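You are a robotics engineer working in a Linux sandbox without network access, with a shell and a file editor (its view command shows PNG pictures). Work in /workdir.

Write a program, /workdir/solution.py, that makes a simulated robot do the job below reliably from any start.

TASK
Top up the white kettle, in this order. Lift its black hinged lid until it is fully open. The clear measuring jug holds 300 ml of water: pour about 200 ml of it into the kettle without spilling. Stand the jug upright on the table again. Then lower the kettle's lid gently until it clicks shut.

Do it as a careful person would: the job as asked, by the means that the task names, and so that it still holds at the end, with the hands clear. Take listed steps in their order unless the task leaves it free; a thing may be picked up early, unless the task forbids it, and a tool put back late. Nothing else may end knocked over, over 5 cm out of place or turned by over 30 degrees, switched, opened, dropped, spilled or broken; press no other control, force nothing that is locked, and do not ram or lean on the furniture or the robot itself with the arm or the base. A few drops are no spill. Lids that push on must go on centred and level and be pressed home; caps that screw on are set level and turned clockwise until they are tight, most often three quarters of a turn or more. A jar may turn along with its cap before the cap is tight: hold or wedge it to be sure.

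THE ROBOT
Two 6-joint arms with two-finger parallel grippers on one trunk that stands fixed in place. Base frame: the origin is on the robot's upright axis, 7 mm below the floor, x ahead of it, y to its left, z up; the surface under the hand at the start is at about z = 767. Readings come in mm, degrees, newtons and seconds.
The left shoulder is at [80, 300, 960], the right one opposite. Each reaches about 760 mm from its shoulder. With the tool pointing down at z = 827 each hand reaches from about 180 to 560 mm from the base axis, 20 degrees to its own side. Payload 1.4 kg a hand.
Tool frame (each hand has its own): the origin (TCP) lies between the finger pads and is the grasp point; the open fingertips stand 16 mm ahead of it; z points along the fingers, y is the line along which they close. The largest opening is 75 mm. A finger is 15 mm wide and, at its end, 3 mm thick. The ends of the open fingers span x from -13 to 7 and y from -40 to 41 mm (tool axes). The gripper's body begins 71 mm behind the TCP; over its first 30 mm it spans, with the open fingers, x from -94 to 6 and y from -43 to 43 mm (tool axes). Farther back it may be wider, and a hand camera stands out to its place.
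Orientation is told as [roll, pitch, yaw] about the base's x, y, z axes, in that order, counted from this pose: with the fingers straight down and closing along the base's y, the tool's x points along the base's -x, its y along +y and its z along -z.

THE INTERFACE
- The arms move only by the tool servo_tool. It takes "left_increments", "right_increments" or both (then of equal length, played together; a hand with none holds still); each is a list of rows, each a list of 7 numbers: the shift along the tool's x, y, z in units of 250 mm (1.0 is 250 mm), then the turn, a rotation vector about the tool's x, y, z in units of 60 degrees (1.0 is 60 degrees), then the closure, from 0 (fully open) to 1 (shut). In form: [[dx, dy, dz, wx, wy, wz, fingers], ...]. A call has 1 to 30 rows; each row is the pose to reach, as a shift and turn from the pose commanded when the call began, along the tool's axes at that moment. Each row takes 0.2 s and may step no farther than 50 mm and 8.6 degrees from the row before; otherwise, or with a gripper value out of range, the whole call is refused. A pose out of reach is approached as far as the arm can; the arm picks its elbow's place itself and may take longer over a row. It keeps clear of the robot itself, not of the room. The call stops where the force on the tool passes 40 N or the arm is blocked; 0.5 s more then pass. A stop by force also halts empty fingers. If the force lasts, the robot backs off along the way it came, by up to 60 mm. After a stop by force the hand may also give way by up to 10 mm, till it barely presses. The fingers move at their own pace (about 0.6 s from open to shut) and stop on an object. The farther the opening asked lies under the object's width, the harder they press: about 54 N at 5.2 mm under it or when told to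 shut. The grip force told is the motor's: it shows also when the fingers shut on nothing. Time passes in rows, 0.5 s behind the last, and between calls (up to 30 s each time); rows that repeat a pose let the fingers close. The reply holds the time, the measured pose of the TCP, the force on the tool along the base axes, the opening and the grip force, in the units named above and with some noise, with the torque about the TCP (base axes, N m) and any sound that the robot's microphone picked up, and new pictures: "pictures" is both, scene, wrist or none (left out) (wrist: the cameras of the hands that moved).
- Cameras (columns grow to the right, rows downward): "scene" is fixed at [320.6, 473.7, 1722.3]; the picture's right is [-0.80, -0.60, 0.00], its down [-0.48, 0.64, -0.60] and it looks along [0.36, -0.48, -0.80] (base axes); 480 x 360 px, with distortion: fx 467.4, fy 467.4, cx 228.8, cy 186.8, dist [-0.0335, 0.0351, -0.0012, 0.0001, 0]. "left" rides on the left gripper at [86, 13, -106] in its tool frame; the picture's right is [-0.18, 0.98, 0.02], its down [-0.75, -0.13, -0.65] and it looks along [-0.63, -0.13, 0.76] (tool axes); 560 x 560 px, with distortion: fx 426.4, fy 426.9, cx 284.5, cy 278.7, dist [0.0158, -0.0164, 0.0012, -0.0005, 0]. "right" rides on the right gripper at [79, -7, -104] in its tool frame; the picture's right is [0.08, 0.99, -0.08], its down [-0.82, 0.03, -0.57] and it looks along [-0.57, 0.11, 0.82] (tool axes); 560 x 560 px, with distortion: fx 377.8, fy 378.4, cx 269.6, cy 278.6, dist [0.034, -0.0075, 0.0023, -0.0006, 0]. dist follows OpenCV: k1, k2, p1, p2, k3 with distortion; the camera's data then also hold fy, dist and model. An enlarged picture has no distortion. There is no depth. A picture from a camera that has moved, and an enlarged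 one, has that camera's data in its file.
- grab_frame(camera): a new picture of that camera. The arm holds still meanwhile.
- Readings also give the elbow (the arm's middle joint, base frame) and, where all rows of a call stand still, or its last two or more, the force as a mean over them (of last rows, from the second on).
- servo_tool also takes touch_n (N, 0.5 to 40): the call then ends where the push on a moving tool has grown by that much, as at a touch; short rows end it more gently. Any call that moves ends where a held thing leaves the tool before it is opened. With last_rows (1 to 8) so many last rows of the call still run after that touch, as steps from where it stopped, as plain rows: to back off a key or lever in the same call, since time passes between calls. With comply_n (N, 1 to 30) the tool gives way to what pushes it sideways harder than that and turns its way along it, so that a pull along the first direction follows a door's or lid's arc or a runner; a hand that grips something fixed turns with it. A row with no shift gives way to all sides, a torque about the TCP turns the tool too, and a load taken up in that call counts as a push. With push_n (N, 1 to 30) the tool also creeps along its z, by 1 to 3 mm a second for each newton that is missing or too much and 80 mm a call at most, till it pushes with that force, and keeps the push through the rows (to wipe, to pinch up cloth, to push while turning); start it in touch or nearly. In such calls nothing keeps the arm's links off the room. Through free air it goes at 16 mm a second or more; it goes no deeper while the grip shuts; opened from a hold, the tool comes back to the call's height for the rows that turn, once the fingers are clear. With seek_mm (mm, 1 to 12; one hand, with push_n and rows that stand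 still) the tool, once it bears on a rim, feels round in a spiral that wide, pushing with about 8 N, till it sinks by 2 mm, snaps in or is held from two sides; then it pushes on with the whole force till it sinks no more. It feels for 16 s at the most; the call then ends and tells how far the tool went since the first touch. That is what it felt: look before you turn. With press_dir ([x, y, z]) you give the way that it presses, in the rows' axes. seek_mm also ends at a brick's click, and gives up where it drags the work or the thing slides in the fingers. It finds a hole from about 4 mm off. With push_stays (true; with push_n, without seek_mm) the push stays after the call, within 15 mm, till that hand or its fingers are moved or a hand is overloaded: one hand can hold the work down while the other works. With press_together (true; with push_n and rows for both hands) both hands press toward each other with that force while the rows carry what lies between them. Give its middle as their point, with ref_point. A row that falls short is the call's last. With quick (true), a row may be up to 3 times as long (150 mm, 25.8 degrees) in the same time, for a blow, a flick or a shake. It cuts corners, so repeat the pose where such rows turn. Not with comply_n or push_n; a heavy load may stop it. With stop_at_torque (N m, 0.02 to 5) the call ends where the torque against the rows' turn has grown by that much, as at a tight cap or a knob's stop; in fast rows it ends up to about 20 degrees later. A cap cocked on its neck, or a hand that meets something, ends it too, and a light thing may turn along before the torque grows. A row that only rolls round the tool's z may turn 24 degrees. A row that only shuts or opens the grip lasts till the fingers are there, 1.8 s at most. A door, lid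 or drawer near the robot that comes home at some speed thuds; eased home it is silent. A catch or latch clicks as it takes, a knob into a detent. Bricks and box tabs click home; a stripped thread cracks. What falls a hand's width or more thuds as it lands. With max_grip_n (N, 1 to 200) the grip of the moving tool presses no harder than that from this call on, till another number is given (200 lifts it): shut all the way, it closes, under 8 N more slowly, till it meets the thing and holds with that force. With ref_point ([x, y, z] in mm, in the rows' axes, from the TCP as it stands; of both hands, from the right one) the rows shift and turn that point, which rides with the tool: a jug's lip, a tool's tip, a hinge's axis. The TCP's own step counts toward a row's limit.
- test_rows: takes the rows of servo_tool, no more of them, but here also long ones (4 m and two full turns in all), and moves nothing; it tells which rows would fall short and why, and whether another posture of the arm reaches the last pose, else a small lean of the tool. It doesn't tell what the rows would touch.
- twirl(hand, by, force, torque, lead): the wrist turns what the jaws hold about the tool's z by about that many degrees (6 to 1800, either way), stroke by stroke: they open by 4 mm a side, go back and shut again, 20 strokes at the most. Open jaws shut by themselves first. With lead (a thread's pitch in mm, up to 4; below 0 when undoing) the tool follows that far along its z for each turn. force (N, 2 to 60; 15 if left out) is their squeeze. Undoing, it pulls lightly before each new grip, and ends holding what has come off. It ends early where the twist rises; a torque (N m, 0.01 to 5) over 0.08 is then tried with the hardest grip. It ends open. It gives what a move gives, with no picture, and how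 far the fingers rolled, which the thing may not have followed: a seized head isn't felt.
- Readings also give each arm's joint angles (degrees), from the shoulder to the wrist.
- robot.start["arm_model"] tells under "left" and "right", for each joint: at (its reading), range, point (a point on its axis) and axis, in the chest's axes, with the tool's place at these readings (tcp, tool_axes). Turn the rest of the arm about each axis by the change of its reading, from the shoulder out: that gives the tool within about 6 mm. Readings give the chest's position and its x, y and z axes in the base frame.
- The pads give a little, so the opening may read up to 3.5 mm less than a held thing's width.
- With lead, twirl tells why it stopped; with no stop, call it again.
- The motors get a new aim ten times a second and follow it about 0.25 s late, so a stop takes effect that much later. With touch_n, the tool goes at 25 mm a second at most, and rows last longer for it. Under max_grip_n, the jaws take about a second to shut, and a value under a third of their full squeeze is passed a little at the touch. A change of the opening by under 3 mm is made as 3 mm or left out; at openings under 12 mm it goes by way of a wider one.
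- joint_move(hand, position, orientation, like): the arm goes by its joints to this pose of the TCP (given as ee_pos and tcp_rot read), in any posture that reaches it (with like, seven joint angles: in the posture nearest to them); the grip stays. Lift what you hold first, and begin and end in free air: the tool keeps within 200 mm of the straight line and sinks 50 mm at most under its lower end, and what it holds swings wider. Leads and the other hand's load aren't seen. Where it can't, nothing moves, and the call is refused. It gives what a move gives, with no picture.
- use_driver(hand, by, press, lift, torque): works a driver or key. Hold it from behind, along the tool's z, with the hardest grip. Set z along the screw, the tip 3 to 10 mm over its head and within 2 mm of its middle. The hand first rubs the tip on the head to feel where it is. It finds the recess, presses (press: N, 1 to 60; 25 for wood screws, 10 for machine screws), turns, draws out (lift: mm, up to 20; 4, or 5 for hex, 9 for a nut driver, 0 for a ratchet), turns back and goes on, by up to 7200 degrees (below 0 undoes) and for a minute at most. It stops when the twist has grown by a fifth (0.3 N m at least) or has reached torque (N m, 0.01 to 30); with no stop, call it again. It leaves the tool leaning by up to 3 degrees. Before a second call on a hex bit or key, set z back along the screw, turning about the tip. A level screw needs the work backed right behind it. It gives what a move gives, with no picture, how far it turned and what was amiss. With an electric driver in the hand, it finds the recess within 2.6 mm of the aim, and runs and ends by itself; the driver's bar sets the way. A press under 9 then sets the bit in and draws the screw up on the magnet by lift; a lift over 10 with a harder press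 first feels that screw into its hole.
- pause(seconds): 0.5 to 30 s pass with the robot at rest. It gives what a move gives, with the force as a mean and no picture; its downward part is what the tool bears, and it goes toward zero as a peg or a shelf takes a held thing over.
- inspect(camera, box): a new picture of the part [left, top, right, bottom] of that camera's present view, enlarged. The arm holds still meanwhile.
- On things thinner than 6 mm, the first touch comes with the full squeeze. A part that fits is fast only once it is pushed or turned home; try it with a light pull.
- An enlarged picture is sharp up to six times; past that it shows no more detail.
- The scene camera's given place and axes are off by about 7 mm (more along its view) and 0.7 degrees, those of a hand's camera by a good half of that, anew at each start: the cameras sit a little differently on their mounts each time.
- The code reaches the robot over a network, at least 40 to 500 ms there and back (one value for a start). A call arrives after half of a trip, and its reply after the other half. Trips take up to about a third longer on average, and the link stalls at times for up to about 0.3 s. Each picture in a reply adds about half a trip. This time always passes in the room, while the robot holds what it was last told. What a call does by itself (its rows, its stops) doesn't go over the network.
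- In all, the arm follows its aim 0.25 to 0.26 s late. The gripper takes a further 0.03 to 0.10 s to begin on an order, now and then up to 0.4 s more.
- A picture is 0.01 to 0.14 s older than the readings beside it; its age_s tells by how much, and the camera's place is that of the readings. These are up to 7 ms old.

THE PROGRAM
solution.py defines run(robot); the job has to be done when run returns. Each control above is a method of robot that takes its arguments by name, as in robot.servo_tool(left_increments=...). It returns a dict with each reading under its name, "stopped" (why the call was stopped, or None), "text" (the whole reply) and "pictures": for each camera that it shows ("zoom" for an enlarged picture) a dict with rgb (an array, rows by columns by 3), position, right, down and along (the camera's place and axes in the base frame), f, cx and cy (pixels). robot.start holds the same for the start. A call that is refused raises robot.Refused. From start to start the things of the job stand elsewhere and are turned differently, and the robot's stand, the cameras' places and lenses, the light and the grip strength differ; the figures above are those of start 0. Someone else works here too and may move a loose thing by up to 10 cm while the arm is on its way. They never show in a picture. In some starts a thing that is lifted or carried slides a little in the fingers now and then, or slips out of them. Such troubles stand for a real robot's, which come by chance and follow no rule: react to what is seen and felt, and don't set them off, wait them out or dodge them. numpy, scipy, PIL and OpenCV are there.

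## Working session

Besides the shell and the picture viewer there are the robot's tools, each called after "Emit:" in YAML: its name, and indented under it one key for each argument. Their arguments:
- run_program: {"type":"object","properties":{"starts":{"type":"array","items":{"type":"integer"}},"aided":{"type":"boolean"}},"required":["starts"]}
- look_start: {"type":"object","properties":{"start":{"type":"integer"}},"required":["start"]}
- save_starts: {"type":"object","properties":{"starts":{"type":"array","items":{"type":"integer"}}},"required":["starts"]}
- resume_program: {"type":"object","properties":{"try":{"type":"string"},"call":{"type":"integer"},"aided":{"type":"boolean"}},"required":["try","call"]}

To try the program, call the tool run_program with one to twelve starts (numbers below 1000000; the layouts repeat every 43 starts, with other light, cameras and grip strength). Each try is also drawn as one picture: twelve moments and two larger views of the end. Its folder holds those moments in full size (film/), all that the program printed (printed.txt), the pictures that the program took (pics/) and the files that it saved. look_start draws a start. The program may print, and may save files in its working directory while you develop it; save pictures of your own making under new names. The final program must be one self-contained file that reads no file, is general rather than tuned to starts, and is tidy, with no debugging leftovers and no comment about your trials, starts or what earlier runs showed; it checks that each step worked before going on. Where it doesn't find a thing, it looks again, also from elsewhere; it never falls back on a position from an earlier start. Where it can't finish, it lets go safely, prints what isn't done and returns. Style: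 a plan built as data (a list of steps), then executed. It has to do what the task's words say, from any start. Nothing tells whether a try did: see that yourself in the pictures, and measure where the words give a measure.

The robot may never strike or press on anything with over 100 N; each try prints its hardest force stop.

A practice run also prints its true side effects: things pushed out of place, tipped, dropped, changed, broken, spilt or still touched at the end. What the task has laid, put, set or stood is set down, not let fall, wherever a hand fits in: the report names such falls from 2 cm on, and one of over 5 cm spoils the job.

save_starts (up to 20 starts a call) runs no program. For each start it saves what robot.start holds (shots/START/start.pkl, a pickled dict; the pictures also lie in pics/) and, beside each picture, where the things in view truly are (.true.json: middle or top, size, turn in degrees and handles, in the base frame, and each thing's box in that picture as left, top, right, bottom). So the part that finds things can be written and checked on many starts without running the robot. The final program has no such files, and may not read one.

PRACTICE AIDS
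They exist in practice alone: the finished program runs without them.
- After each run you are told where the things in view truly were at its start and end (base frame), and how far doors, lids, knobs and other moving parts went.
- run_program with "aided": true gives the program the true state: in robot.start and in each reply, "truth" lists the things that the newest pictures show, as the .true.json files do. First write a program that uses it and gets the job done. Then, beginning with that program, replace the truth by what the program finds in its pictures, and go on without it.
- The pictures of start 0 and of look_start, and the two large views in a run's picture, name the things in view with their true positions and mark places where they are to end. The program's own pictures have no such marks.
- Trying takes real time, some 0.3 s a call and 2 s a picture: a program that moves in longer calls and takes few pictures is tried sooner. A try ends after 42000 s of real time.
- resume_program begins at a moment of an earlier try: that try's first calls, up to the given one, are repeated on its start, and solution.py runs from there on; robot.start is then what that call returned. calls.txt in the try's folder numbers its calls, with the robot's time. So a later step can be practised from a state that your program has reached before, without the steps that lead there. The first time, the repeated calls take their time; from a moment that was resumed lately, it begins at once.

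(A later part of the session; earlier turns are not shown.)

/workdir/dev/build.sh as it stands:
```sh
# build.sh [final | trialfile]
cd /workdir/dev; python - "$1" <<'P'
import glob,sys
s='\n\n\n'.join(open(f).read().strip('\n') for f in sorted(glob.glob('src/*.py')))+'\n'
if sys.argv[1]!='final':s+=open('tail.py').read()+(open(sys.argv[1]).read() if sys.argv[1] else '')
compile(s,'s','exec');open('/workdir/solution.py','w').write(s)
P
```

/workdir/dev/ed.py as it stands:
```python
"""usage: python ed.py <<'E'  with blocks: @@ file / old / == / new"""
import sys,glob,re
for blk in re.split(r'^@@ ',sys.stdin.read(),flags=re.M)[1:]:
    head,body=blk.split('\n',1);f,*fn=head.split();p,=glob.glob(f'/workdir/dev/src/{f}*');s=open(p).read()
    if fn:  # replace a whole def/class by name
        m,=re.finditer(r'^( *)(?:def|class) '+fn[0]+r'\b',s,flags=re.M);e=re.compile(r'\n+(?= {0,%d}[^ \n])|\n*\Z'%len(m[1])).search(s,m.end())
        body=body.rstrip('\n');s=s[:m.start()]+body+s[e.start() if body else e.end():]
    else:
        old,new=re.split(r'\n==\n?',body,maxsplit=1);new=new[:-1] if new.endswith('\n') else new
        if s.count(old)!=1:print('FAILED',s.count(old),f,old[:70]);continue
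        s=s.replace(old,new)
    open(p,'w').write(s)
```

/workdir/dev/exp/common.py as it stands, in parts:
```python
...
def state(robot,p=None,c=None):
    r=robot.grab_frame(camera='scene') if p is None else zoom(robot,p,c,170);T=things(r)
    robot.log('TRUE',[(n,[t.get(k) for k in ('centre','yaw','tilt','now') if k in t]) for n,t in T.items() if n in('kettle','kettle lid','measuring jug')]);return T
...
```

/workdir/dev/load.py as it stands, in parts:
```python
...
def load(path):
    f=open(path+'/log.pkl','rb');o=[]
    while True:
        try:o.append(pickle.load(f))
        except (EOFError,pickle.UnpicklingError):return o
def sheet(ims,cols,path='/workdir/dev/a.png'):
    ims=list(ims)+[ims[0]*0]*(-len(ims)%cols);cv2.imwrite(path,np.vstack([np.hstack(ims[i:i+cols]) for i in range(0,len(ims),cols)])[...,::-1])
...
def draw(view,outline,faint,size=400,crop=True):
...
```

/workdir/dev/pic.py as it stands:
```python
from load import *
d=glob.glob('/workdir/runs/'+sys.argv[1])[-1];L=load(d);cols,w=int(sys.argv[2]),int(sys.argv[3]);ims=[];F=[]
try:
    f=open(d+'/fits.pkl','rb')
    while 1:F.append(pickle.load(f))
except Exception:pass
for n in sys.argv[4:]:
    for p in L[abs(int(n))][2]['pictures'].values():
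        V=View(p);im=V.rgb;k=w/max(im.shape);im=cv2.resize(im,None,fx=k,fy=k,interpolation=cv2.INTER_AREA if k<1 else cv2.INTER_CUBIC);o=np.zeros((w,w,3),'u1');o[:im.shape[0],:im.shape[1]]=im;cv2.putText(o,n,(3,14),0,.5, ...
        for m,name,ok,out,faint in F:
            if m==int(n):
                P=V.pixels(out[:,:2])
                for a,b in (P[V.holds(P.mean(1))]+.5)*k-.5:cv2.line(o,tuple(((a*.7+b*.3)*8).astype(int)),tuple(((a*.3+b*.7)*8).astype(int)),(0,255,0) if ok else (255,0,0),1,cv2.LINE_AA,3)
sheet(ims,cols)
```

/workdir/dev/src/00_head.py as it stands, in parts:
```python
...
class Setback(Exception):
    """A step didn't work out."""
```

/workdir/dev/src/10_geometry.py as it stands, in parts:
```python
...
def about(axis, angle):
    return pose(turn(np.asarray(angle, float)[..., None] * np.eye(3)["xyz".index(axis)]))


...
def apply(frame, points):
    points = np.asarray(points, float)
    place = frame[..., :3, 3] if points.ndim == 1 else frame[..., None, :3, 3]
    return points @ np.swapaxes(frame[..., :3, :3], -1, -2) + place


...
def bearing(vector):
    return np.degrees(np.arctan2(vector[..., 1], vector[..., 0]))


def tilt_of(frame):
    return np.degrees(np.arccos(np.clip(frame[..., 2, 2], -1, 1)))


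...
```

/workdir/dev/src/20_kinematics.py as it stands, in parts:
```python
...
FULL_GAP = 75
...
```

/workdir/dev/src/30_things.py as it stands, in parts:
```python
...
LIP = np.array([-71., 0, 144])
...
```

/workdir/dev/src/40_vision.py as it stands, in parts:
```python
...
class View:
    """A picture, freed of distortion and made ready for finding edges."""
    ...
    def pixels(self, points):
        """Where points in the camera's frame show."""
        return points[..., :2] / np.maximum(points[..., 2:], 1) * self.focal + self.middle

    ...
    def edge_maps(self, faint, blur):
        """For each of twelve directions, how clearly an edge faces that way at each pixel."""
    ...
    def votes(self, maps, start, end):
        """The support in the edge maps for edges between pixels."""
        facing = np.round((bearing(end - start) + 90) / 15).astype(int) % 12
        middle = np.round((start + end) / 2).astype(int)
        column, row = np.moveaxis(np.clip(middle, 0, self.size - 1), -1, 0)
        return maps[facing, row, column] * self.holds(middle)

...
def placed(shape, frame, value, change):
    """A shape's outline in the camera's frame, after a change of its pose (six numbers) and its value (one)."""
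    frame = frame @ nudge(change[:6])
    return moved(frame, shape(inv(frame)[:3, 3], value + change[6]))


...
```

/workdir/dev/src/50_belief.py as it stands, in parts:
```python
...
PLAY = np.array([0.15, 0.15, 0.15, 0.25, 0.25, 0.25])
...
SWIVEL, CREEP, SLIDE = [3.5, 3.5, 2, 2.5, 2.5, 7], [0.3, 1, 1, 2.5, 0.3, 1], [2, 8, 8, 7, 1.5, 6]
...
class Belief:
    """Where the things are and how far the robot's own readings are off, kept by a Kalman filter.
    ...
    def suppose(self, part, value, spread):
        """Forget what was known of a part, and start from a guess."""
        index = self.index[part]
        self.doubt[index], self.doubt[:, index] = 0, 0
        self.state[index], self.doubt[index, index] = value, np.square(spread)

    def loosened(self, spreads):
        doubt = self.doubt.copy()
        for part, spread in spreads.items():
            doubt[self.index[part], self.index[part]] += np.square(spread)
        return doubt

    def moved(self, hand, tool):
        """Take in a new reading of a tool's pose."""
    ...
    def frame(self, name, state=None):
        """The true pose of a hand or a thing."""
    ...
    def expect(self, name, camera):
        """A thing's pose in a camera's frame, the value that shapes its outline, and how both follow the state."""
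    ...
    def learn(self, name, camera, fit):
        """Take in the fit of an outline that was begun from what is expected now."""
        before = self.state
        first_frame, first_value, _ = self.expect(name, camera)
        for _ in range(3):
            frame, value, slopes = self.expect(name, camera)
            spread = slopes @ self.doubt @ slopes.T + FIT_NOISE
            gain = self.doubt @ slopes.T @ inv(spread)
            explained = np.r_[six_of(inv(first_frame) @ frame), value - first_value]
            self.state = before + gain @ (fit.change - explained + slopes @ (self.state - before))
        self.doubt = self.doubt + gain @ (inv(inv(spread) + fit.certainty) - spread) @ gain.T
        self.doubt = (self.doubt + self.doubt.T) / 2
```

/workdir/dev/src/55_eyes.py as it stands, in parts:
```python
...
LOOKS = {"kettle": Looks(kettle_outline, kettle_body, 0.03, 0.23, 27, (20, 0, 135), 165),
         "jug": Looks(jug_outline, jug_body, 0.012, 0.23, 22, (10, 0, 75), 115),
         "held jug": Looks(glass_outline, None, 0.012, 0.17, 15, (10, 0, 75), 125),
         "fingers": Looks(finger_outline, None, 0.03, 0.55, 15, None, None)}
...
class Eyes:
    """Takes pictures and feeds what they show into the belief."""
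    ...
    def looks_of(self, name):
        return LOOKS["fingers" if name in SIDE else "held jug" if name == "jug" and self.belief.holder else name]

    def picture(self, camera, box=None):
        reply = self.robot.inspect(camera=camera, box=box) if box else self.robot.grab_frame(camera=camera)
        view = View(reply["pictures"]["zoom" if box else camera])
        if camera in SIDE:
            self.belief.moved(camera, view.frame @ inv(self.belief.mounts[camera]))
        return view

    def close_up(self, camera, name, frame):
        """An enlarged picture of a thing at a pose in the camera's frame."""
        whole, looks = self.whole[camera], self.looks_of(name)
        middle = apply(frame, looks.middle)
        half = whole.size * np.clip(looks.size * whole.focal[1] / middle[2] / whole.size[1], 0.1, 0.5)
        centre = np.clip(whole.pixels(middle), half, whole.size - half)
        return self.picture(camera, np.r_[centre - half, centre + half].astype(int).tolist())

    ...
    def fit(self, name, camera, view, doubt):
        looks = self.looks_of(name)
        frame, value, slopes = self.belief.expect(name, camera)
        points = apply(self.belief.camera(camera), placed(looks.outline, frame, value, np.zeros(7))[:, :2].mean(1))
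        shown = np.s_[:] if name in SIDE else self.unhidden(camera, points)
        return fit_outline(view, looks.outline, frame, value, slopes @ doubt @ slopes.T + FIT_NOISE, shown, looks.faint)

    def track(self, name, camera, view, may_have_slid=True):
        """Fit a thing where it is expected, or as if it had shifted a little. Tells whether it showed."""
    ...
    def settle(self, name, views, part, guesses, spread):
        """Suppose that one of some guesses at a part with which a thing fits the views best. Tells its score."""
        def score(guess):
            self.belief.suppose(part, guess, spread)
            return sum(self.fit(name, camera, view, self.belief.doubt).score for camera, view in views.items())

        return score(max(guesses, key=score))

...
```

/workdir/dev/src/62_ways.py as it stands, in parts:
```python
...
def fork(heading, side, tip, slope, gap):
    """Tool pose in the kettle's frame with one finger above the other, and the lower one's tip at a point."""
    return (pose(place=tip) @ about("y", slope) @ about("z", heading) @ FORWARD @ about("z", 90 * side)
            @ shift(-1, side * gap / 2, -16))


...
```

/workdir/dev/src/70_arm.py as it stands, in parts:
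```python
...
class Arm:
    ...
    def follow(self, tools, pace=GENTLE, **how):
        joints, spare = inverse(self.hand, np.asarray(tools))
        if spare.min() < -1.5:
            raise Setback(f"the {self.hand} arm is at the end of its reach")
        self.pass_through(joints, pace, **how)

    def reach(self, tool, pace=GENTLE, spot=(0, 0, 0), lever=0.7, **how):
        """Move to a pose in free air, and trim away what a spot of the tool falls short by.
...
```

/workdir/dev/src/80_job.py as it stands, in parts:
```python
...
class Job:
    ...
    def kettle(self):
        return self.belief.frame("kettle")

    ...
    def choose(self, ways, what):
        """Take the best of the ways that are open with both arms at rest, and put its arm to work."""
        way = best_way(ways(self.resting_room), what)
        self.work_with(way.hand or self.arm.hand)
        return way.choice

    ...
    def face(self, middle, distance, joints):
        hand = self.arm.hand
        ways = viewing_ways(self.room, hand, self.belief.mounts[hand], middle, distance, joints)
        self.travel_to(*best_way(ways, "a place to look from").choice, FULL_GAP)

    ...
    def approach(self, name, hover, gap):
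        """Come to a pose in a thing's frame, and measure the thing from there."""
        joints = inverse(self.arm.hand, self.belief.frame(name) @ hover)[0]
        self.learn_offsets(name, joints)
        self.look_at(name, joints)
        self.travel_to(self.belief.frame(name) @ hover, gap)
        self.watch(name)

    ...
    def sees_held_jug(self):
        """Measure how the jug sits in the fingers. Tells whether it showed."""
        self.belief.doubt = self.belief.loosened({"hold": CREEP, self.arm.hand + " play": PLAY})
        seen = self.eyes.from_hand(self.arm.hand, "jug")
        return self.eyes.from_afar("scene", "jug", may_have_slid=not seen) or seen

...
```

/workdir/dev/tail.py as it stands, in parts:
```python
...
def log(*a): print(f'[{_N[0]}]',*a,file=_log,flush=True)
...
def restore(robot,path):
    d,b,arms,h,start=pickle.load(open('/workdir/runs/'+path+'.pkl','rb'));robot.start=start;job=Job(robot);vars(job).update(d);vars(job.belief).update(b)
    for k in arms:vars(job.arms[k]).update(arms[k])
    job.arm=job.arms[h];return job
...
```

View /workdir/dev/a.png

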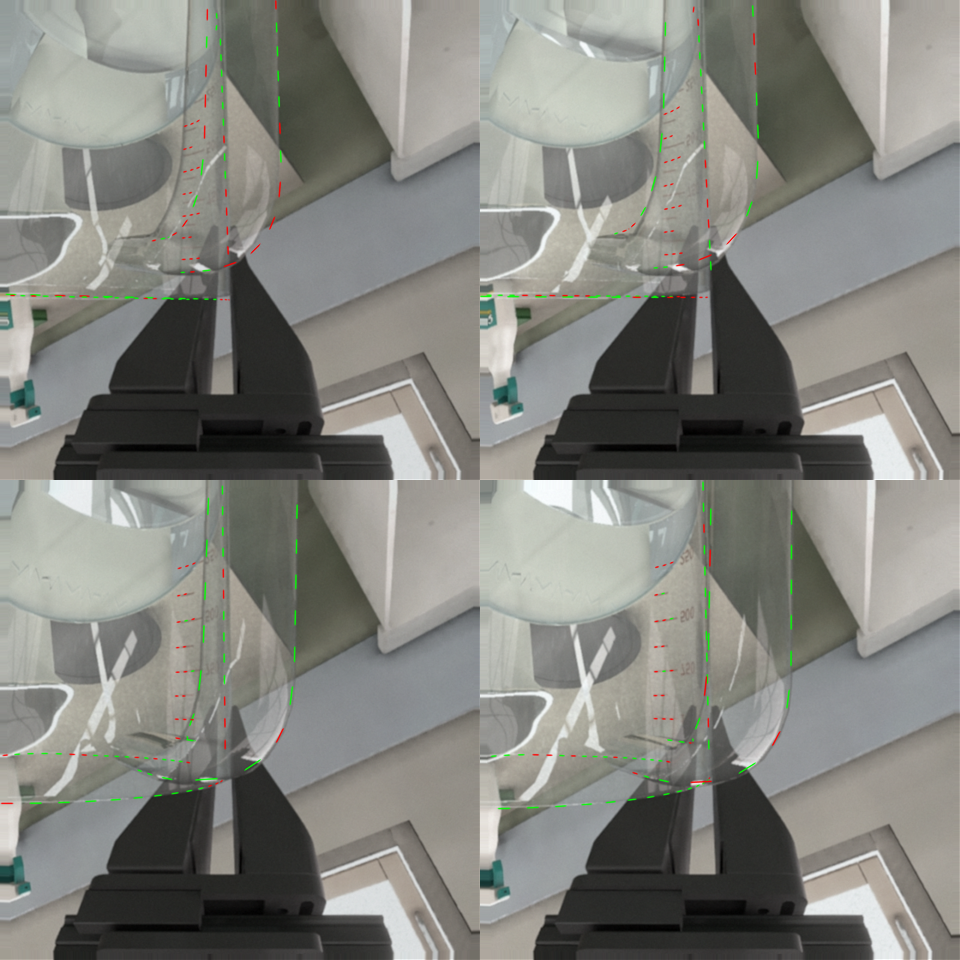

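```bash
cd /workdir/dev && python ed.py <<'E'
@@ 55
    def unhidden(self, camera, points):
==
    def both_views(self, hand, name):
        """Pictures of a thing from a hand's camera and from the scene camera."""
        return {hand: self.picture(hand), "scene": self.close_up("scene", name, self.belief.expect(name, "scene")[0])}

    def unhidden(self, camera, points):
@@ 55
    def search(self, name, camera):
==
    def likely_holds(self, views):
        """The best guesses at how the jug sits in the fingers after a long slide."""
        belief, looks, random = self.belief, self.looks_of("jug"), np.random.default_rng(0)
        best = belief.state[None]
        for blur, width in ((6, 1.3), (4, 0.4), (3, 0.2), (2, 0.1)):
            states, score = random.choice(best, 3000), 0
            states[:, belief.index["hold"]] += width * random.normal(0, SLIDE, (3000, 6))
            for camera, view in views.items():
                eye, maps = belief.camera(camera), view.edge_maps(looks.faint, blur)
                outline = looks.outline((inv(belief.frame("jug", best[0])) @ eye)[:3, 3], None)
                score += view.support(maps, inv(eye) @ belief.frame("jug", states), outline)
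            best = states[np.argsort(-score)[:80]]
        return best[::16, belief.index["hold"]]

    def search_hand(self, hand):
        """Look for the jug wherever it may have slid to in the fingers. Tells whether it was found."""
        belief, views = self.belief, self.both_views(hand, "jug")
        before = belief.state.copy(), belief.doubt.copy()
        score = self.settle("jug", views, "hold", self.likely_holds(views), 0.4 * np.array(SLIDE))
        if score > 30 and any([self.track("jug", camera, view) for camera, view in views.items()]):
            return True
        belief.state, belief.doubt = before
        return False

    def search(self, name, camera):
@@ 55
            score[here] = view.votes(maps, *(view.pixels(apply(frames, body[:, i])) for i in (0, 1))).sum(-1)
==
            score[here] = view.support(maps, frames, body)
@@ 55
            frames = inv(eye) @ places @ about("z", yaw)
            score.append(view.votes(maps, *(view.pixels(apply(frames, outline[:, i])) for i in (0, 1))).sum(-1))
==
            score.append(view.support(maps, inv(eye) @ places @ about("z", yaw), outline))
@@ 40
    def edges_near(self, outline, reach, faint):
==
    def support(self, maps, frames, outline):
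        """The sum of the votes for an outline, at each of some poses in the camera's frame."""
        return self.votes(maps, *(self.pixels(apply(frames, outline[:, i])) for i in (0, 1))).sum(-1)

    def edges_near(self, outline, reach, faint):
@@ 80
        if not (self.has_jug and self.sees_held_jug()):
==
        if not (self.has_jug and (self.sees_held_jug() or self.eyes.search_hand(self.arm.hand))):
@@ 80 gauge
    def gauge(self, name, part, guesses):
        """Measure the lid's angle or the water's level afresh."""
        self.face(apply(self.belief.frame(name), LOOKS[name].middle), 2.3 * LOOKS[name].size, self.arm.joints)
        views = self.eyes.both_views(self.arm.hand, name)
        self.eyes.settle(name, views, part, guesses, 3)
        if not any([self.eyes.track(name, camera, view) for camera, view in views.items()]):
            raise Setback(f"the {name} doesn't show where it stood")
        return self.belief[part]
E
cat > t21.py <<'E'
from load import *
import re,copy
def setup(d,s,n,L):
    st=pickle.load(open(d+f'/state{s}.pkl','rb'));B=Belief(st[4]);vars(B).update(st[1]);E=Eyes.__new__(Eyes);E.belief=B;h=st[3]
    V={h:View(L[n][2]['pictures'][h]),'scene':View(L[n+1][2]['pictures']['zoom'])};B.moved(h,V[h].frame@inv(B.mounts[h]));B.gaps[h]=L[n-1][2][h+'_finger_gap'];E.both_views=lambda *a:V
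    B.doubt=B.loosened({'hold':CREEP,h+' play':PLAY});return B,E,h,V
def sees(E,h,V):
    s=E.track('jug',h,V[h]);return E.track('jug','scene',V['scene'],not s) or s
se=Eyes.settle;S=[0]
def st(*a):S[0]=se(*a);return S[0]
Eyes.settle=st
if len(sys.argv)<2:
    d='/workdir/runs/036_start729328';L=load(d)
    for s,n in ((46,49),(108,111),(145,148),(204,207)):
        B,E,h,V=setup(d,s,n,L);t=time.time();print(n,E.search_hand(h),'%.0f'%S[0],B['hold'],tilt_of(B.frame('jug')).round(1),'%.1fs'%(time.time()-t))
g=np.random.default_rng(1)
for d in sorted(sum([glob.glob('/workdir/runs/'+x) for x in sys.argv[1:]],[])):
    T=open(d+'/log.txt').read();s=int(re.findall(r'\[(\d+)\] << take_jug',T)[-1]);L=load(d);n=next(k for k in range(s+1,len(L)) if L[k][0]=='grab_frame')
    B,E,h,V=setup(d,s,n,L);sees(E,h,V);F=B.frame('jug');o=[]
    for k in range(2):
        B,E,h,V=setup(d,s,n,L);B.state[B.index['hold']]+=g.normal(0,SLIDE);e0=norm(apply(B.frame('jug'),LIP)-apply(F,LIP))
        r='track' if sees(E,h,V) else 'search%.0f'%S[0] if E.search_hand(h) else 'NO%.0f'%S[0]
        o.append('%s %.0f->%.0f mm %.1f deg'%(r,e0,norm(apply(B.frame('jug'),LIP)-apply(F,LIP)),tilt_of(B.frame('jug'))-tilt_of(F)))
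    print(d[14:],*o,sep=' | ')
E
python t21.py; (python t21.py '033_*' > s1.txt & python t21.py '034_*' > s2.txt; wait); cat s1.txt s2.txt
```

```text
49 True 49 [  2.4  -0.4  -0.6 -12.1  -0.9  12.2] 27.4 2.8s
111 True 47 [  2.7   0.2  -1.1 -10.   -0.1  12.2] 28.0 2.6s
148 True 53 [ 2.3  0.2 -0.4 -6.6 -0.9 10.1] 31.3 2.9s
207 True 46 [ 1.7  0.2 -0.4 -5.  -0.7  6.2] 31.8 2.9s
033_start26 | search40 16->3 mm -0.3 deg | search41 1->4 mm -0.4 deg
033_start28 | track 7->14 mm 4.0 deg | track 14->12 mm -1.9 deg
033_start30 | track 18->31 mm 3.3 deg | track 23->18 mm -6.7 deg
033_start35 | track 8->5 mm 0.4 deg | track 6->3 mm -0.2 deg
033_start36 | track 15->5 mm -1.3 deg | track 9->9 mm -1.0 deg
033_start37 | track 13->5 mm -2.2 deg | track 14->14 mm 1.9 deg
033_start39 | track 8->9 mm -0.5 deg | track 7->4 mm -1.4 deg
033_start41 | track 2->7 mm 1.5 deg | track 27->24 mm 2.0 deg
034_start63 | track 8->2 mm 0.3 deg | track 4->2 mm 0.2 deg
034_start65 | track 7->3 mm -0.1 deg | track 6->8 mm -1.0 deg
034_start68 | track 21->6 mm 0.5 deg | track 24->5 mm -5.1 deg
034_start70 | track 4->3 mm 0.1 deg | track 2->5 mm -0.4 deg
034_start74 | track 13->2 mm 0.2 deg | track 10->4 mm -0.5 deg
034_start75 | track 14->6 mm -0.0 deg | track 10->4 mm -2.3 deg
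034_start76 | track 16->16 mm 11.1 deg | track 14->16 mm 7.4 deg
034_start83 | track 5->4 mm -1.0 deg | track 30->2 mm -1.6 deg
034_start85 | track 21->9 mm 0.7 deg | track 18->17 mm 2.4 deg
```

```bash
cd /workdir/dev && python ed.py <<'E'
@@ 55 search_hand
    def follow_slide(self, views):
        """Suppose that the jug has slid far in the fingers, if the views clearly speak for it."""
        belief, before = self.belief, (self.belief.state.copy(), self.belief.doubt.copy())
        unslid = self.score("jug", views)
        if not clearly_better(self.settle("jug", views, "hold", self.likely_holds(views), 0.4 * SLIDE), unslid):
            belief.state, belief.doubt = before
@@ 55 settle
    def score(self, name, views):
        return sum(self.fit(name, camera, view, self.belief.doubt).score for camera, view in views.items())

    def settle(self, name, views, part, guesses, spread):
        """Suppose that one of some guesses at a part with which a thing fits the views best. Tells its score."""
        def score(guess):
            self.belief.suppose(part, guess, spread)
            return self.score(name, views)

        return score(max(guesses, key=score))
@@ 55 likely_holds
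    def likely_holds(self, views):
        """The best guesses at how the jug sits in the fingers after a long slide."""
        belief, looks, random = self.belief, self.looks_of("jug"), np.random.default_rng(0)
        best = belief.state[None]
        for blur, width in ((6, 1.3), (4, 0.4), (3, 0.2), (2, 0.1)):
            states, jug, score = random.choice(best, 3000), belief.frame("jug", best[0]), 0
            states[:, belief.index["hold"]] += random.normal(0, width * SLIDE, (3000, 6))
            for camera, view in views.items():
                eye, maps = belief.camera(camera), view.edge_maps(looks.faint, blur)
                outline = looks.outline((inv(jug) @ eye)[:3, 3], None)
                outline = outline[self.unhidden(camera, apply(jug, outline[:, 0]))]
                score += view.support(maps, inv(eye) @ belief.frame("jug", states), outline)
            best = states[np.argsort(-score)[:80]]
        return best[::16, belief.index["hold"]]
@@ 55
        best = int(fits[-1].score > 1.1 * fits[0].score + 10)
==
        best = int(clearly_better(fits[-1].score, fits[0].score))
@@ 55
class Eyes:
==
def clearly_better(score, other):
    return score > 1.1 * other + 10


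class Eyes:
@@ 55 from_afar
    def from_afar(self, camera, name):
        """Look at a thing in an enlarged picture. Tells whether it showed."""
        return self.track(name, camera, self.close_up(camera, name, self.belief.expect(name, camera)[0]))
@@ 50
SWIVEL, CREEP, SLIDE = [3.5, 3.5, 2, 2.5, 2.5, 7], [0.3, 1, 1, 2.5, 0.3, 1], [2, 8, 8, 7, 1.5, 6]
==
SWIVEL, CREEP, SLIDE = np.array([[3.5, 3.5, 2, 2.5, 2.5, 7], [0.3, 1, 1, 2.5, 0.3, 1], [2, 8, 8, 7, 1.5, 6]])
@@ 80 sees_held_jug
    def sees_held_jug(self, in_haste=False):
        """Measure how the jug sits in the fingers. Tells whether it showed."""
        eyes, hand = self.eyes, self.arm.hand
        self.belief.doubt = self.belief.loosened({"hold": CREEP, hand + " play": PLAY})
        views = eyes.both_views(hand, "jug")
        if not in_haste:
            eyes.follow_slide(views)
        seen = eyes.track("jug", hand, views[hand])
        return eyes.track("jug", "scene", views["scene"], may_have_slid=not seen) or seen
@@ 80
        if not (self.has_jug and (self.sees_held_jug() or self.eyes.search_hand(self.arm.hand))):
==
        if not (self.has_jug and self.sees_held_jug()):
@@ 80
            self.sees_held_jug()
            more
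==
            self.sees_held_jug(in_haste=True)
            more
E
python - <<'E'
s=open('/workdir/dev/t21.py').read()
s=s.replace("def sees(E,h,V):\n","def sees(E,h,V,x=0):\n    if x:\n        a=E.belief['hold'].copy();S[1]=E.score('jug',V);E.follow_slide(V);S[2]='SLID' if (a!=E.belief['hold']).any() else '-'\n").replace("S=[0]","S=[0,0,0]").replace("E.search_hand(h),'%.0f'%S[0]","sees(E,h,V,1),'%.0f %.0f %s'%tuple(S)")
s=s.replace("range(2)","range(3)").replace("+=g.normal(0,SLIDE)","+=g.normal(0,SLIDE) if k else 0").replace("""r='track' if sees(E,h,V) else 'search%.0f'%S[0] if E.search_hand(h) else 'NO%.0f'%S[0]""","r=('' if sees(E,h,V,1) else 'NO ')+'%.0f/%.0f %s'%tuple(S)")
open('/workdir/dev/t21.py','w').write(s)
E
python t21.py; (python t21.py '033_*' > s1.txt & python t21.py '034_*' > s2.txt; wait); cat s1.txt s2.txt
```

```text
49 True 48 11 SLID [  2.1  -0.2  -0.7 -12.1  -1.3  12.3] 27.7 3.0s
111 True 43 17 SLID [ 3.  -0.3 -1.3 -9.4  0.1 12.1] 28.2 2.6s
148 True 52 27 SLID [ 2.2  0.2 -0.1 -6.6 -1.  10. ] 31.4 2.8s
207 True 47 27 SLID [ 1.2 -0.9 -1.  -5.  -0.4  5.3] 31.6 2.8s
033_start26 | 37/40 - 2->0 mm 0.0 deg | 38/16 SLID 16->4 mm 0.0 deg | NO 28/18 - 1->1 mm 1.8 deg
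033_start28 | 49/45 - 2->0 mm 0.0 deg | 58/35 SLID 7->3 mm 0.0 deg | 58/37 SLID 14->4 mm -0.4 deg
033_start30 | 58/31 SLID 1->36 mm 2.5 deg | 32/11 SLID 18->36 mm -0.0 deg | 57/18 SLID 23->42 mm -0.4 deg
033_start35 | 72/65 - 3->0 mm 0.0 deg | 71/48 SLID 8->5 mm 0.0 deg | 72/60 - 6->3 mm -0.2 deg
033_start36 | 101/100 - 3->0 mm 0.0 deg | 101/76 SLID 15->1 mm 0.0 deg | 99/70 SLID 9->1 mm 0.2 deg
033_start37 | 94/90 - 2->0 mm 0.0 deg | 90/71 SLID 13->4 mm 0.6 deg | 86/58 SLID 14->7 mm 0.2 deg
033_start39 | 89/78 - 5->0 mm 0.0 deg | 88/37 SLID 8->1 mm 0.2 deg | 91/79 - 7->4 mm -1.4 deg
033_start41 | 65/68 - 4->0 mm 0.0 deg | 64/67 - 2->7 mm 1.5 deg | 66/41 SLID 27->7 mm 1.1 deg
034_start63 | 73/65 - 4->0 mm 0.0 deg | 73/35 SLID 8->4 mm 0.4 deg | 73/55 SLID 4->5 mm 0.1 deg
034_start65 | 100/96 - 2->0 mm 0.0 deg | 98/81 - 7->3 mm -0.1 deg | 98/61 SLID 6->0 mm 0.1 deg
034_start68 | 68/56 - 7->0 mm 0.0 deg | 67/14 SLID 21->5 mm 0.9 deg | 60/21 SLID 24->5 mm 0.2 deg
034_start70 | 79/73 - 3->0 mm 0.0 deg | 81/51 SLID 4->2 mm -0.7 deg | 81/64 SLID 2->2 mm -0.8 deg
034_start74 | 89/88 - 2->0 mm 0.0 deg | 89/35 SLID 13->1 mm -0.0 deg | 84/72 - 10->4 mm -0.5 deg
034_start75 | 90/91 - 6->0 mm 0.0 deg | 90/68 SLID 14->4 mm -0.9 deg | 91/77 - 10->4 mm -2.3 deg
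034_start76 | 72/24 SLID 9->2 mm -0.3 deg | 77/12 SLID 16->2 mm -0.8 deg | 75/31 SLID 14->2 mm -0.8 deg
034_start83 | 69/66 - 2->0 mm 0.0 deg | 67/54 - 5->4 mm -1.0 deg | 67/25 SLID 30->1 mm 0.3 deg
034_start85 | 87/39 SLID 7->18 mm 1.3 deg | 86/32 SLID 21->18 mm 1.3 deg | 85/55 SLID 18->18 mm 1.1 deg
```

```bash
cd /workdir/dev && cat > t22.py <<'E'
import sys;a=sys.argv[1:];sys.argv=['','none']
exec(open('t21.py').read());ims=[]
for d in a:
    d='/workdir/runs/'+d;T=open(d+'/log.txt').read();s=int(re.findall(r'\[(\d+)\] << take_jug',T)[-1]);L=load(d);n=next(k for k in range(s+1,len(L)) if L[k][0]=='grab_frame')
    for x in(0,1):
        B,E,h,V=setup(d,s,n,L);sees(E,h,V,x);print(B['hold'],tilt_of(B.frame('jug')).round(1),B.gaps[h],apply(B.frame('jug'),(15,0,72)),bearing(B.frame('jug')[:3,0]).round(),[(t['centre'],t['yaw'],t['tilt']) for t in L[n+1][2].get('truth',[]) if t['name']=='measuring jug'])
        for c in V:
            fr,val,_=B.expect('jug',c);o=placed(glass_outline,fr,val,np.zeros(7));ims.append(draw(V[c],o[E.unhidden(c,apply(B.camera(c),o[:,0]))],.012,340,False))
sheet(ims,4)
E
python t22.py 033_start30 034_start85
```

```text
[ 0.7  5.4  0.5  3.5 -0.1  1.7] 34.5 6.2 [435.6 -26.  974.8] -119.0 [([449.0, -33.0, 970.0], -137.0, 35)]
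[  5.6   8.7   6.2  -0.    0.7 -12.7] 36.9 6.2 [448.6 -23.2 976.3] -137.0 [([449.0, -33.0, 970.0], -137.0, 35)]
[ 0.8  0.5  1.6  3.   1.3 -0.9] 30.5 6.4 [496.7  40.  988.6] -95.0 []
[  1.1  -3.5   1.6   2.7   0.2 -12.5] 31.7 6.4 [497.7  42.  988.2] -109.0 []
```

View /workdir/dev/a.png

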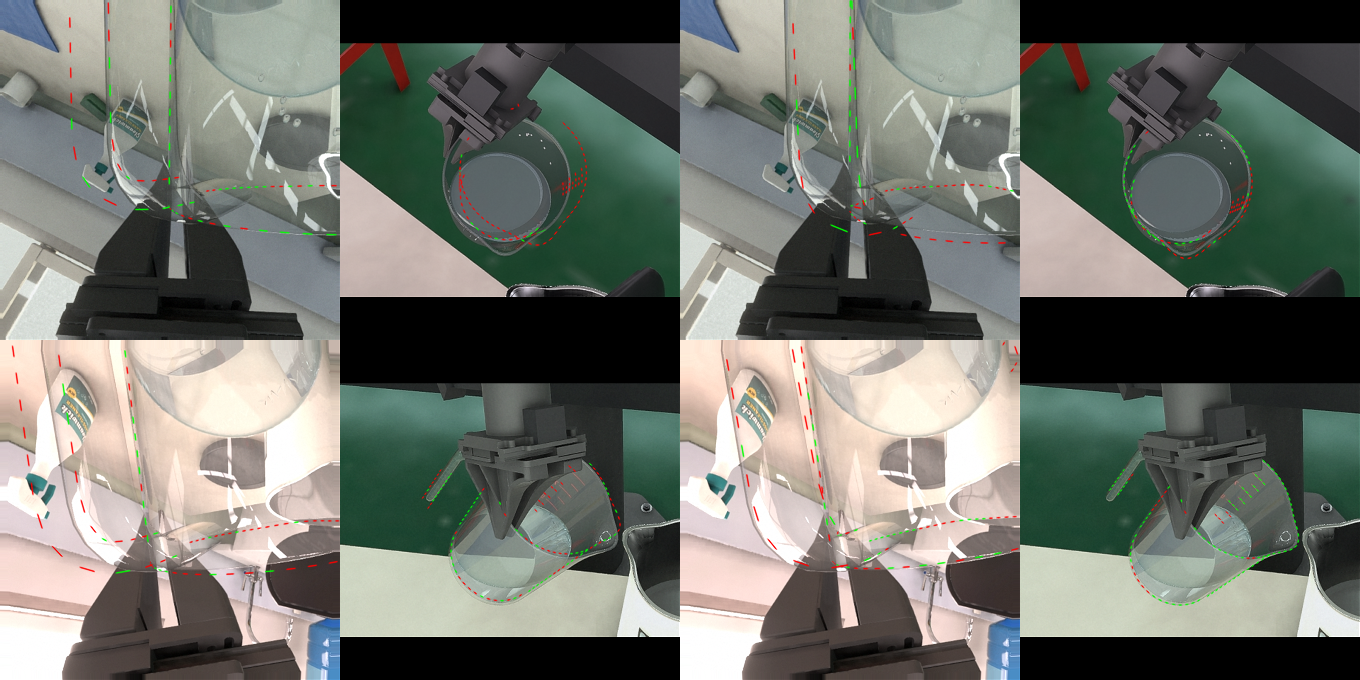

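```bash
cd /workdir/dev && python ed.py <<'E'
@@ 80
        self.water_at_first = None
==
        self.water_at_first = self.water_before_pour = None
@@ 80
    @property
    def clicked(self):
==
    @property
    def poured(self):
        return self.water_before_pour - self.water if self.water_before_pour else 0

    @property
    def clicked(self):
@@ 80
        self.arm.reach(self.belief.frame("jug") @ grip)
==
        self.water_at_first = self.water_at_first or self.water
        self.arm.reach(self.belief.frame("jug") @ grip)
@@ 80
"the jug"))
        self.water_at_first = self.water_at_first or self.water
==
"the jug"))
@@ 80
        goal = self.water_at_first - POURED_ML
==
        self.water_before_pour = self.water_before_pour or self.water
        goal = self.water_before_pour - POURED_ML
@@ 80
        return self.water_at_first is not None and self.water_at_first - self.water > POURED_ML - 25
==
        return self.poured > POURED_ML - ABOUT_ML
@@ 00
POURED_ML = 200
==
POURED_ML = 200
ABOUT_ML = 25
@@ 90
    print(f"Done: poured {job.water_at_first - job.water:.0f} of {job.water_at_first:.0f} ml.")
==
    print(f"Poured {job.poured:.0f} of {job.water_before_pour:.0f} ml; the jug stands and the lid is shut.")
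    if job.water_at_first - job.water_before_pour > ABOUT_ML:
        print(f"Not done without spilling: the jug held {job.water_at_first:.0f} ml at first.")
E
cat > tr1.py <<'E'
def trial(robot):
    job=restore(robot,'036_start259918/state27');e=job.eyes;B=job.belief
    for cam in('scene','right'):
        p=e.whole[cam].pixels(apply(inv(B.camera(cam))@job.kettle,(-45,0,195)));e.picture(cam,np.r_[p-45,p+45].astype(int).tolist())
    e.picture('left')
E
bash build.sh tr1.py
```

```text
(no output)
```

Emit:
resume_program:
  try: "runs/036_start259918"
  call: 25
  aided: true

```text
start 259918: the program ran to its end; ended at 54 s after 3 calls; force stops 0; side effects: kettle lid is still touched; kettle is still touched; picture: runs/038_start259918/film.png
truly, at the start (base frame, mm): kettle lid middle [538.0, 192.0, 955.0], turned to -0.0 degrees (shut 0.0, open 82.0); measuring jug middle [538.0, -176.0, 829.0], turned 179.0 degrees; kettle middle [530.0, 166.0, 854.0], turned -107.0 degrees; tea table top top [691.0, -516.0, 756.0], turned -2.0 degrees; kettle switch middle [430.0, 170.0, 778.0], turned to -0.0 degrees (shut 0.0, open 14.0); microfibre cloth middle [593.0, -474.0, 759.0], its own corners [[433.0, -300.0, 760.0], [421.0, -623.0, 761.0], [744.0, -641.0, 759.0], [755.0, -318.0, 759.0]], 100% lying open
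truly, at the end (base frame, mm): kettle lid middle [538.0, 192.0, 955.0], turned to 0.3 degrees (shut 0.0, open 82.0); measuring jug middle [538.0, -176.0, 829.0], turned 179.0 degrees; kettle middle [530.0, 165.0, 854.0], turned -107.0 degrees; tea table top top [691.0, -516.0, 756.0], turned -2.0 degrees; kettle base middle [851.0, 276.0, 768.0], turned -150.0 degrees
truly, parts that move: kettle lid turns from 0 (shut) to 82 (open) degrees: -0 at the start, -0 to 0.3 on the way, 0.3 at the end; kettle switch turns from 0 (shut) to 14 (open) degrees: -0 at the start, -0 to -0 on the way, 0 at the end
```

```bash
cd /workdir/dev && python pic.py 038_start259918 3 450 1 2 3
```

```text
(no output)
```

View /workdir/dev/a.png

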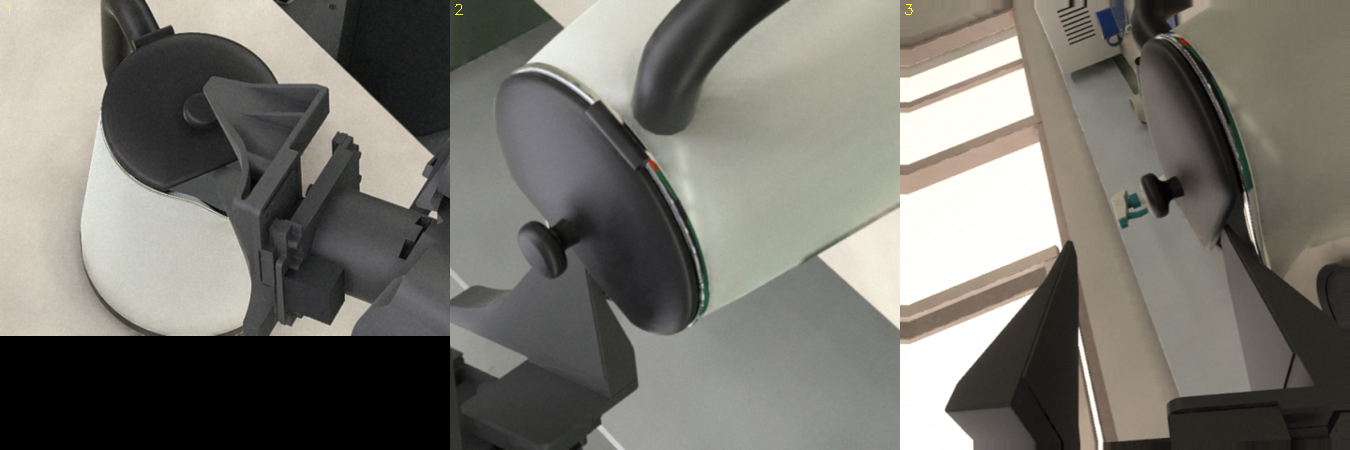

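```bash
cd /workdir/dev && cat > tr1.py <<'E'
def trial(robot):
    self=job=restore(robot,'036_start259918/state10');e=job.eyes;B=job.belief
    heading, side, last_slope = self.choose(fork_ways, "the lid")
    self.approach("kettle", fork(heading, side, (-66, 0, 220), 45, FULL_GAP), FULL_GAP)
    tips = [(-51, 0, 202), (-48, 0, 192), (-46, 0, 180), (-34, 0, 180), (-34, 0, 180), (-34, 0, 183), (-34, 0, 186)]
    lever = self.kettle @ fork(heading, side, tips, [45, 45, 45, 45, 35, 25, 15], FULL_GAP);spot=(1, -side * FULL_GAP / 2, 16)
    self.arm.reach(lever[0], spot=spot)
    for t,T in zip(tips,lever):
        self.arm.follow(T);log('TIP',t,apply(inv(self.kettle)@self.arm.tool,spot),np.array(robot.last['left_ft_force'])@self.kettle[:3,:3],TR['kettle lid']['now'])
        p=e.whole['left'].pixels(apply(inv(B.mounts['left']),spot));e.picture('left',np.r_[p-90,p+90].astype(int).tolist())
E
bash build.sh tr1.py
```

```text
(no output)
```

Emit:
resume_program:
  try: "runs/036_start259918"
  call: 10
  aided: true

```text
start 259918: the program ran to its end; ended at 61 s after 28 calls; force stops 0; side effects: kettle lid is still touched; kettle is still touched; picture: runs/039_start259918/film.png
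truly, at the start (base frame, mm): kettle lid middle [538.0, 192.0, 955.0], turned to -0.0 degrees (shut 0.0, open 82.0); measuring jug middle [538.0, -176.0, 829.0], turned 179.0 degrees; kettle middle [530.0, 166.0, 854.0], turned -107.0 degrees; tea table top top [691.0, -516.0, 756.0], turned -2.0 degrees; kettle switch middle [430.0, 170.0, 778.0], turned to -0.0 degrees (shut 0.0, open 14.0); microfibre cloth middle [593.0, -474.0, 759.0], its own corners [[433.0, -300.0, 760.0], [421.0, -623.0, 761.0], [744.0, -641.0, 759.0], [755.0, -318.0, 759.0]], 100% lying open
truly, at the end (base frame, mm): kettle lid middle [538.0, 192.0, 956.0], turned to 0.6 degrees (shut 0.0, open 82.0); measuring jug middle [538.0, -176.0, 829.0], turned 179.0 degrees; kettle middle [530.0, 166.0, 854.0], turned -107.0 degrees; tea table top top [691.0, -516.0, 756.0], turned -2.0 degrees; kettle base middle [851.0, 276.0, 768.0], turned -150.0 degrees
truly, parts that move: kettle lid turns from 0 (shut) to 82 (open) degrees: -0 at the start, -0 to 0.6 on the way, 0.6 at the end; kettle switch turns from 0 (shut) to 14 (open) degrees: -0 at the start, -0 to -0 on the way, -0 at the end
```

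```bash
cd /workdir/dev && grep TIP ../runs/039_*/log.txt; python pic.py 039_start259918 3 400 $(grep TIP ../runs/039_*/log.txt | sed 's/^\[\([0-9]*\).*/\1/' | tail -6 | awk '{print $1+1}')
```

```text
[15] TIP (-51, 0, 202) [-48.8   0.  198.4] [-0.6  0.1 -1.5] -0.0
[17] TIP (-48, 0, 192) [-47.1   2.3 194.2] [-4.4  6.1  2.8] -0.0
[19] TIP (-46, 0, 180) [-45.8   4.7 193. ] [-4.7  4.5  4.9] -0.0
[21] TIP (-34, 0, 180) [-36.6   5.3 188. ] [-3.2  3.2  3.2] -0.0
[23] TIP (-34, 0, 180) [-37.4   5.8 190. ] [ 1.5 -2.5  0.4] 0.0
[25] TIP (-34, 0, 183) [-38.6   5.7 193.1] [-2.2  0.9  2.5] -0.0
[27] TIP (-34, 0, 186) [-39.4   2.6 195.4] [ 1.2 -2.4  3.7] 0.6
```

View /workdir/dev/a.png

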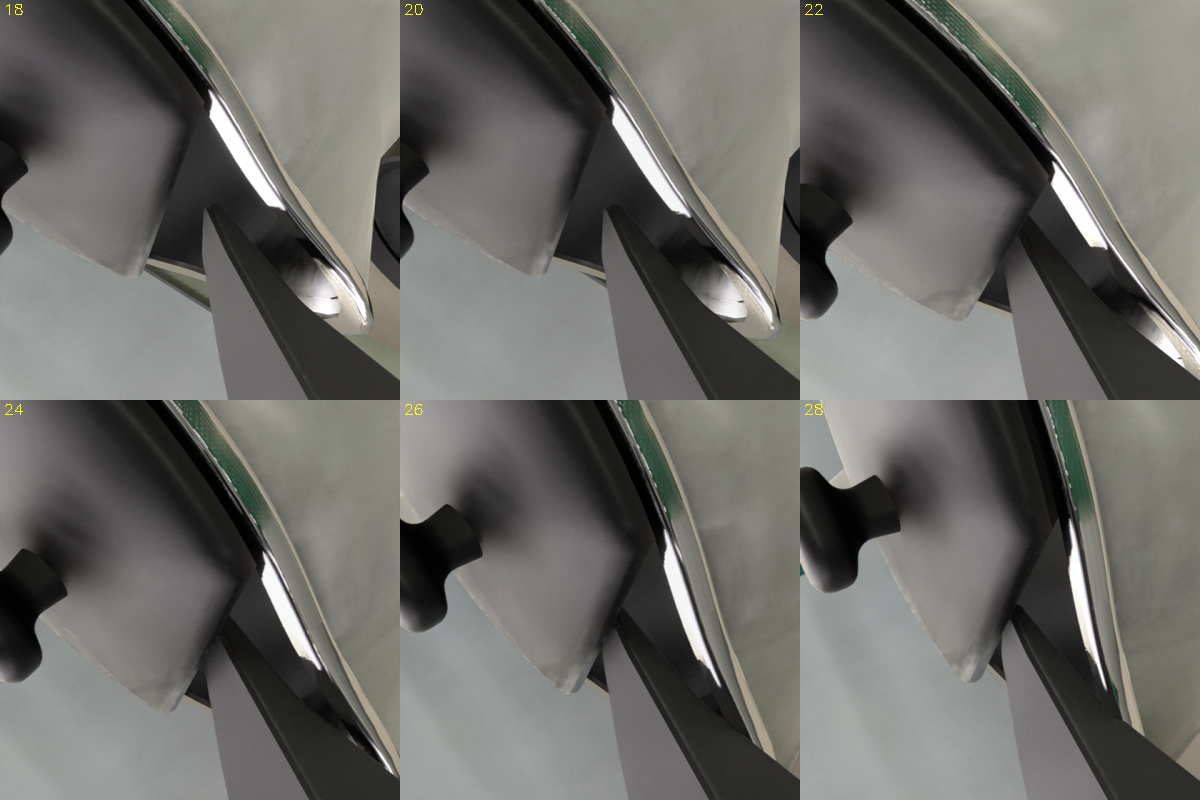

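```bash
cd /workdir/dev && sed -i 's/(-34, 0, 180), (-34, 0, 180), (-34, 0, 183), (-34, 0, 186)\]/(-32, 0, 178), (-28, 0, 179), (-26, 0, 183), (-25, 0, 186)]/' tr1.py && grep tips\ = tr1.py && bash build.sh tr1.py
```

```text
    tips = [(-51, 0, 202), (-48, 0, 192), (-46, 0, 180), (-32, 0, 178), (-28, 0, 179), (-26, 0, 183), (-25, 0, 186)]
```

Emit:
resume_program:
  try: "runs/036_start259918"
  call: 10
  aided: true

```text
start 259918: the program ran to its end; ended at 61 s after 28 calls; force stops 0; side effects: kettle lid is still touched; kettle is still touched; picture: runs/040_start259918/film.png
truly, at the start (base frame, mm): kettle lid middle [538.0, 192.0, 955.0], turned to -0.0 degrees (shut 0.0, open 82.0); measuring jug middle [538.0, -176.0, 829.0], turned 179.0 degrees; kettle middle [530.0, 166.0, 854.0], turned -107.0 degrees; tea table top top [691.0, -516.0, 756.0], turned -2.0 degrees; kettle switch middle [430.0, 170.0, 778.0], turned to -0.0 degrees (shut 0.0, open 14.0); microfibre cloth middle [593.0, -474.0, 759.0], its own corners [[433.0, -300.0, 760.0], [421.0, -623.0, 761.0], [744.0, -641.0, 759.0], [755.0, -318.0, 759.0]], 100% lying open
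truly, at the end (base frame, mm): kettle lid middle [538.0, 191.0, 956.0], turned to 0.9 degrees (shut 0.0, open 82.0); measuring jug middle [538.0, -176.0, 829.0], turned 179.0 degrees; kettle middle [529.0, 165.0, 854.0], turned -107.0 degrees; tea table top top [691.0, -516.0, 756.0], turned -2.0 degrees; kettle base middle [851.0, 276.0, 768.0], turned -150.0 degrees
truly, parts that move: kettle lid turns from 0 (shut) to 82 (open) degrees: -0 at the start, -0 to 0.9 on the way, 0.9 at the end; kettle switch turns from 0 (shut) to 14 (open) degrees: -0 at the start, -0 to -0 on the way, -0 at the end
```

```bash
cd /workdir/dev && R=$(ls -d ../runs/*_start259918 | tail -1); echo $R; grep TIP $R/log.txt; python pic.py $(basename $R) 4 320 $(grep TIP $R/log.txt | sed 's/^\[\([0-9]*\).*/\1/' | tail -4 | awk '{print $1+1}')
```

```text
../runs/040_start259918
[15] TIP (-51, 0, 202) [-48.7   0.6 199.8] [-1.2  1.8 -0.7] -0.0
[17] TIP (-48, 0, 192) [-47.9   2.2 194.1] [-3.3  4.2  2.3] -0.0
[19] TIP (-46, 0, 180) [-46.4   5.  192.4] [-1.8  2.1  3.4] -0.0
[21] TIP (-32, 0, 178) [-34.7   6.1 186.6] [-4.3  4.2  3.2] -0.0
[23] TIP (-28, 0, 179) [-32.6   4.9 187.5] [-0.1 -0.3  3.5] 0.9
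[25] TIP (-26, 0, 183) [-37.    7.7 192.4] [ 1.6 -2.3  0.7] -0.0
[27] TIP (-25, 0, 186) [-36.3   4.5 194.7] [-0.8 -1.9  4.8] 0.9
```

View /workdir/dev/a.png

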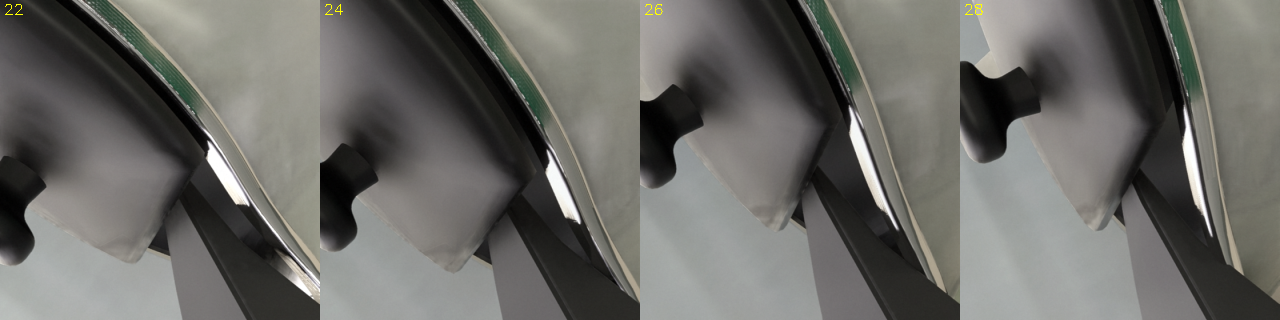

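```bash
cd /workdir/dev && sed -i 's/(-32, 0, 178), (-28, 0, 179), (-26, 0, 183), (-25, 0, 186)\]/(-34, 0, 180), (-34, 0, 180), (-34, 0, 183), (-34, 0, 186), (-34, 0, 187), (-34, 0, 188), (-34, 0, 189), (-34, 0, 190)]/; s/35, 25, 15\]/35, 25, 15, 11, 7, 3, -1]/; /e.picture(.left/d' tr1.py && bash build.sh tr1.py
```

```text
(no output)
```

Emit:
resume_program:
  try: "runs/036_start259918"
  call: 10
  aided: true

```text
start 259918: the program ran to its end; ended at 67 s after 25 calls; force stops 0; side effects: kettle lid is still touched; kettle is still touched; picture: runs/041_start259918/film.png
truly, at the start (base frame, mm): kettle lid middle [538.0, 192.0, 955.0], turned to -0.0 degrees (shut 0.0, open 82.0); measuring jug middle [538.0, -176.0, 829.0], turned 179.0 degrees; kettle middle [530.0, 166.0, 854.0], turned -107.0 degrees; tea table top top [691.0, -516.0, 756.0], turned -2.0 degrees; kettle switch middle [430.0, 170.0, 778.0], turned to -0.0 degrees (shut 0.0, open 14.0); microfibre cloth middle [593.0, -474.0, 759.0], its own corners [[433.0, -300.0, 760.0], [421.0, -623.0, 761.0], [744.0, -641.0, 759.0], [755.0, -318.0, 759.0]], 100% lying open
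truly, at the end (base frame, mm): kettle lid middle [538.0, 192.0, 961.0], turned to 5.7 degrees (shut 0.0, open 82.0); measuring jug middle [538.0, -176.0, 829.0], turned 179.0 degrees; kettle middle [529.0, 166.0, 854.0], turned -107.0 degrees; tea table top top [691.0, -516.0, 756.0], turned -2.0 degrees; kettle base middle [851.0, 276.0, 768.0], turned -150.0 degrees
truly, parts that move: kettle lid turns from 0 (shut) to 82 (open) degrees: -0 at the start, -0 to 5.7 on the way, 5.7 at the end; kettle switch turns from 0 (shut) to 14 (open) degrees: -0 at the start, -0 to -0 on the way, -0 at the end
```

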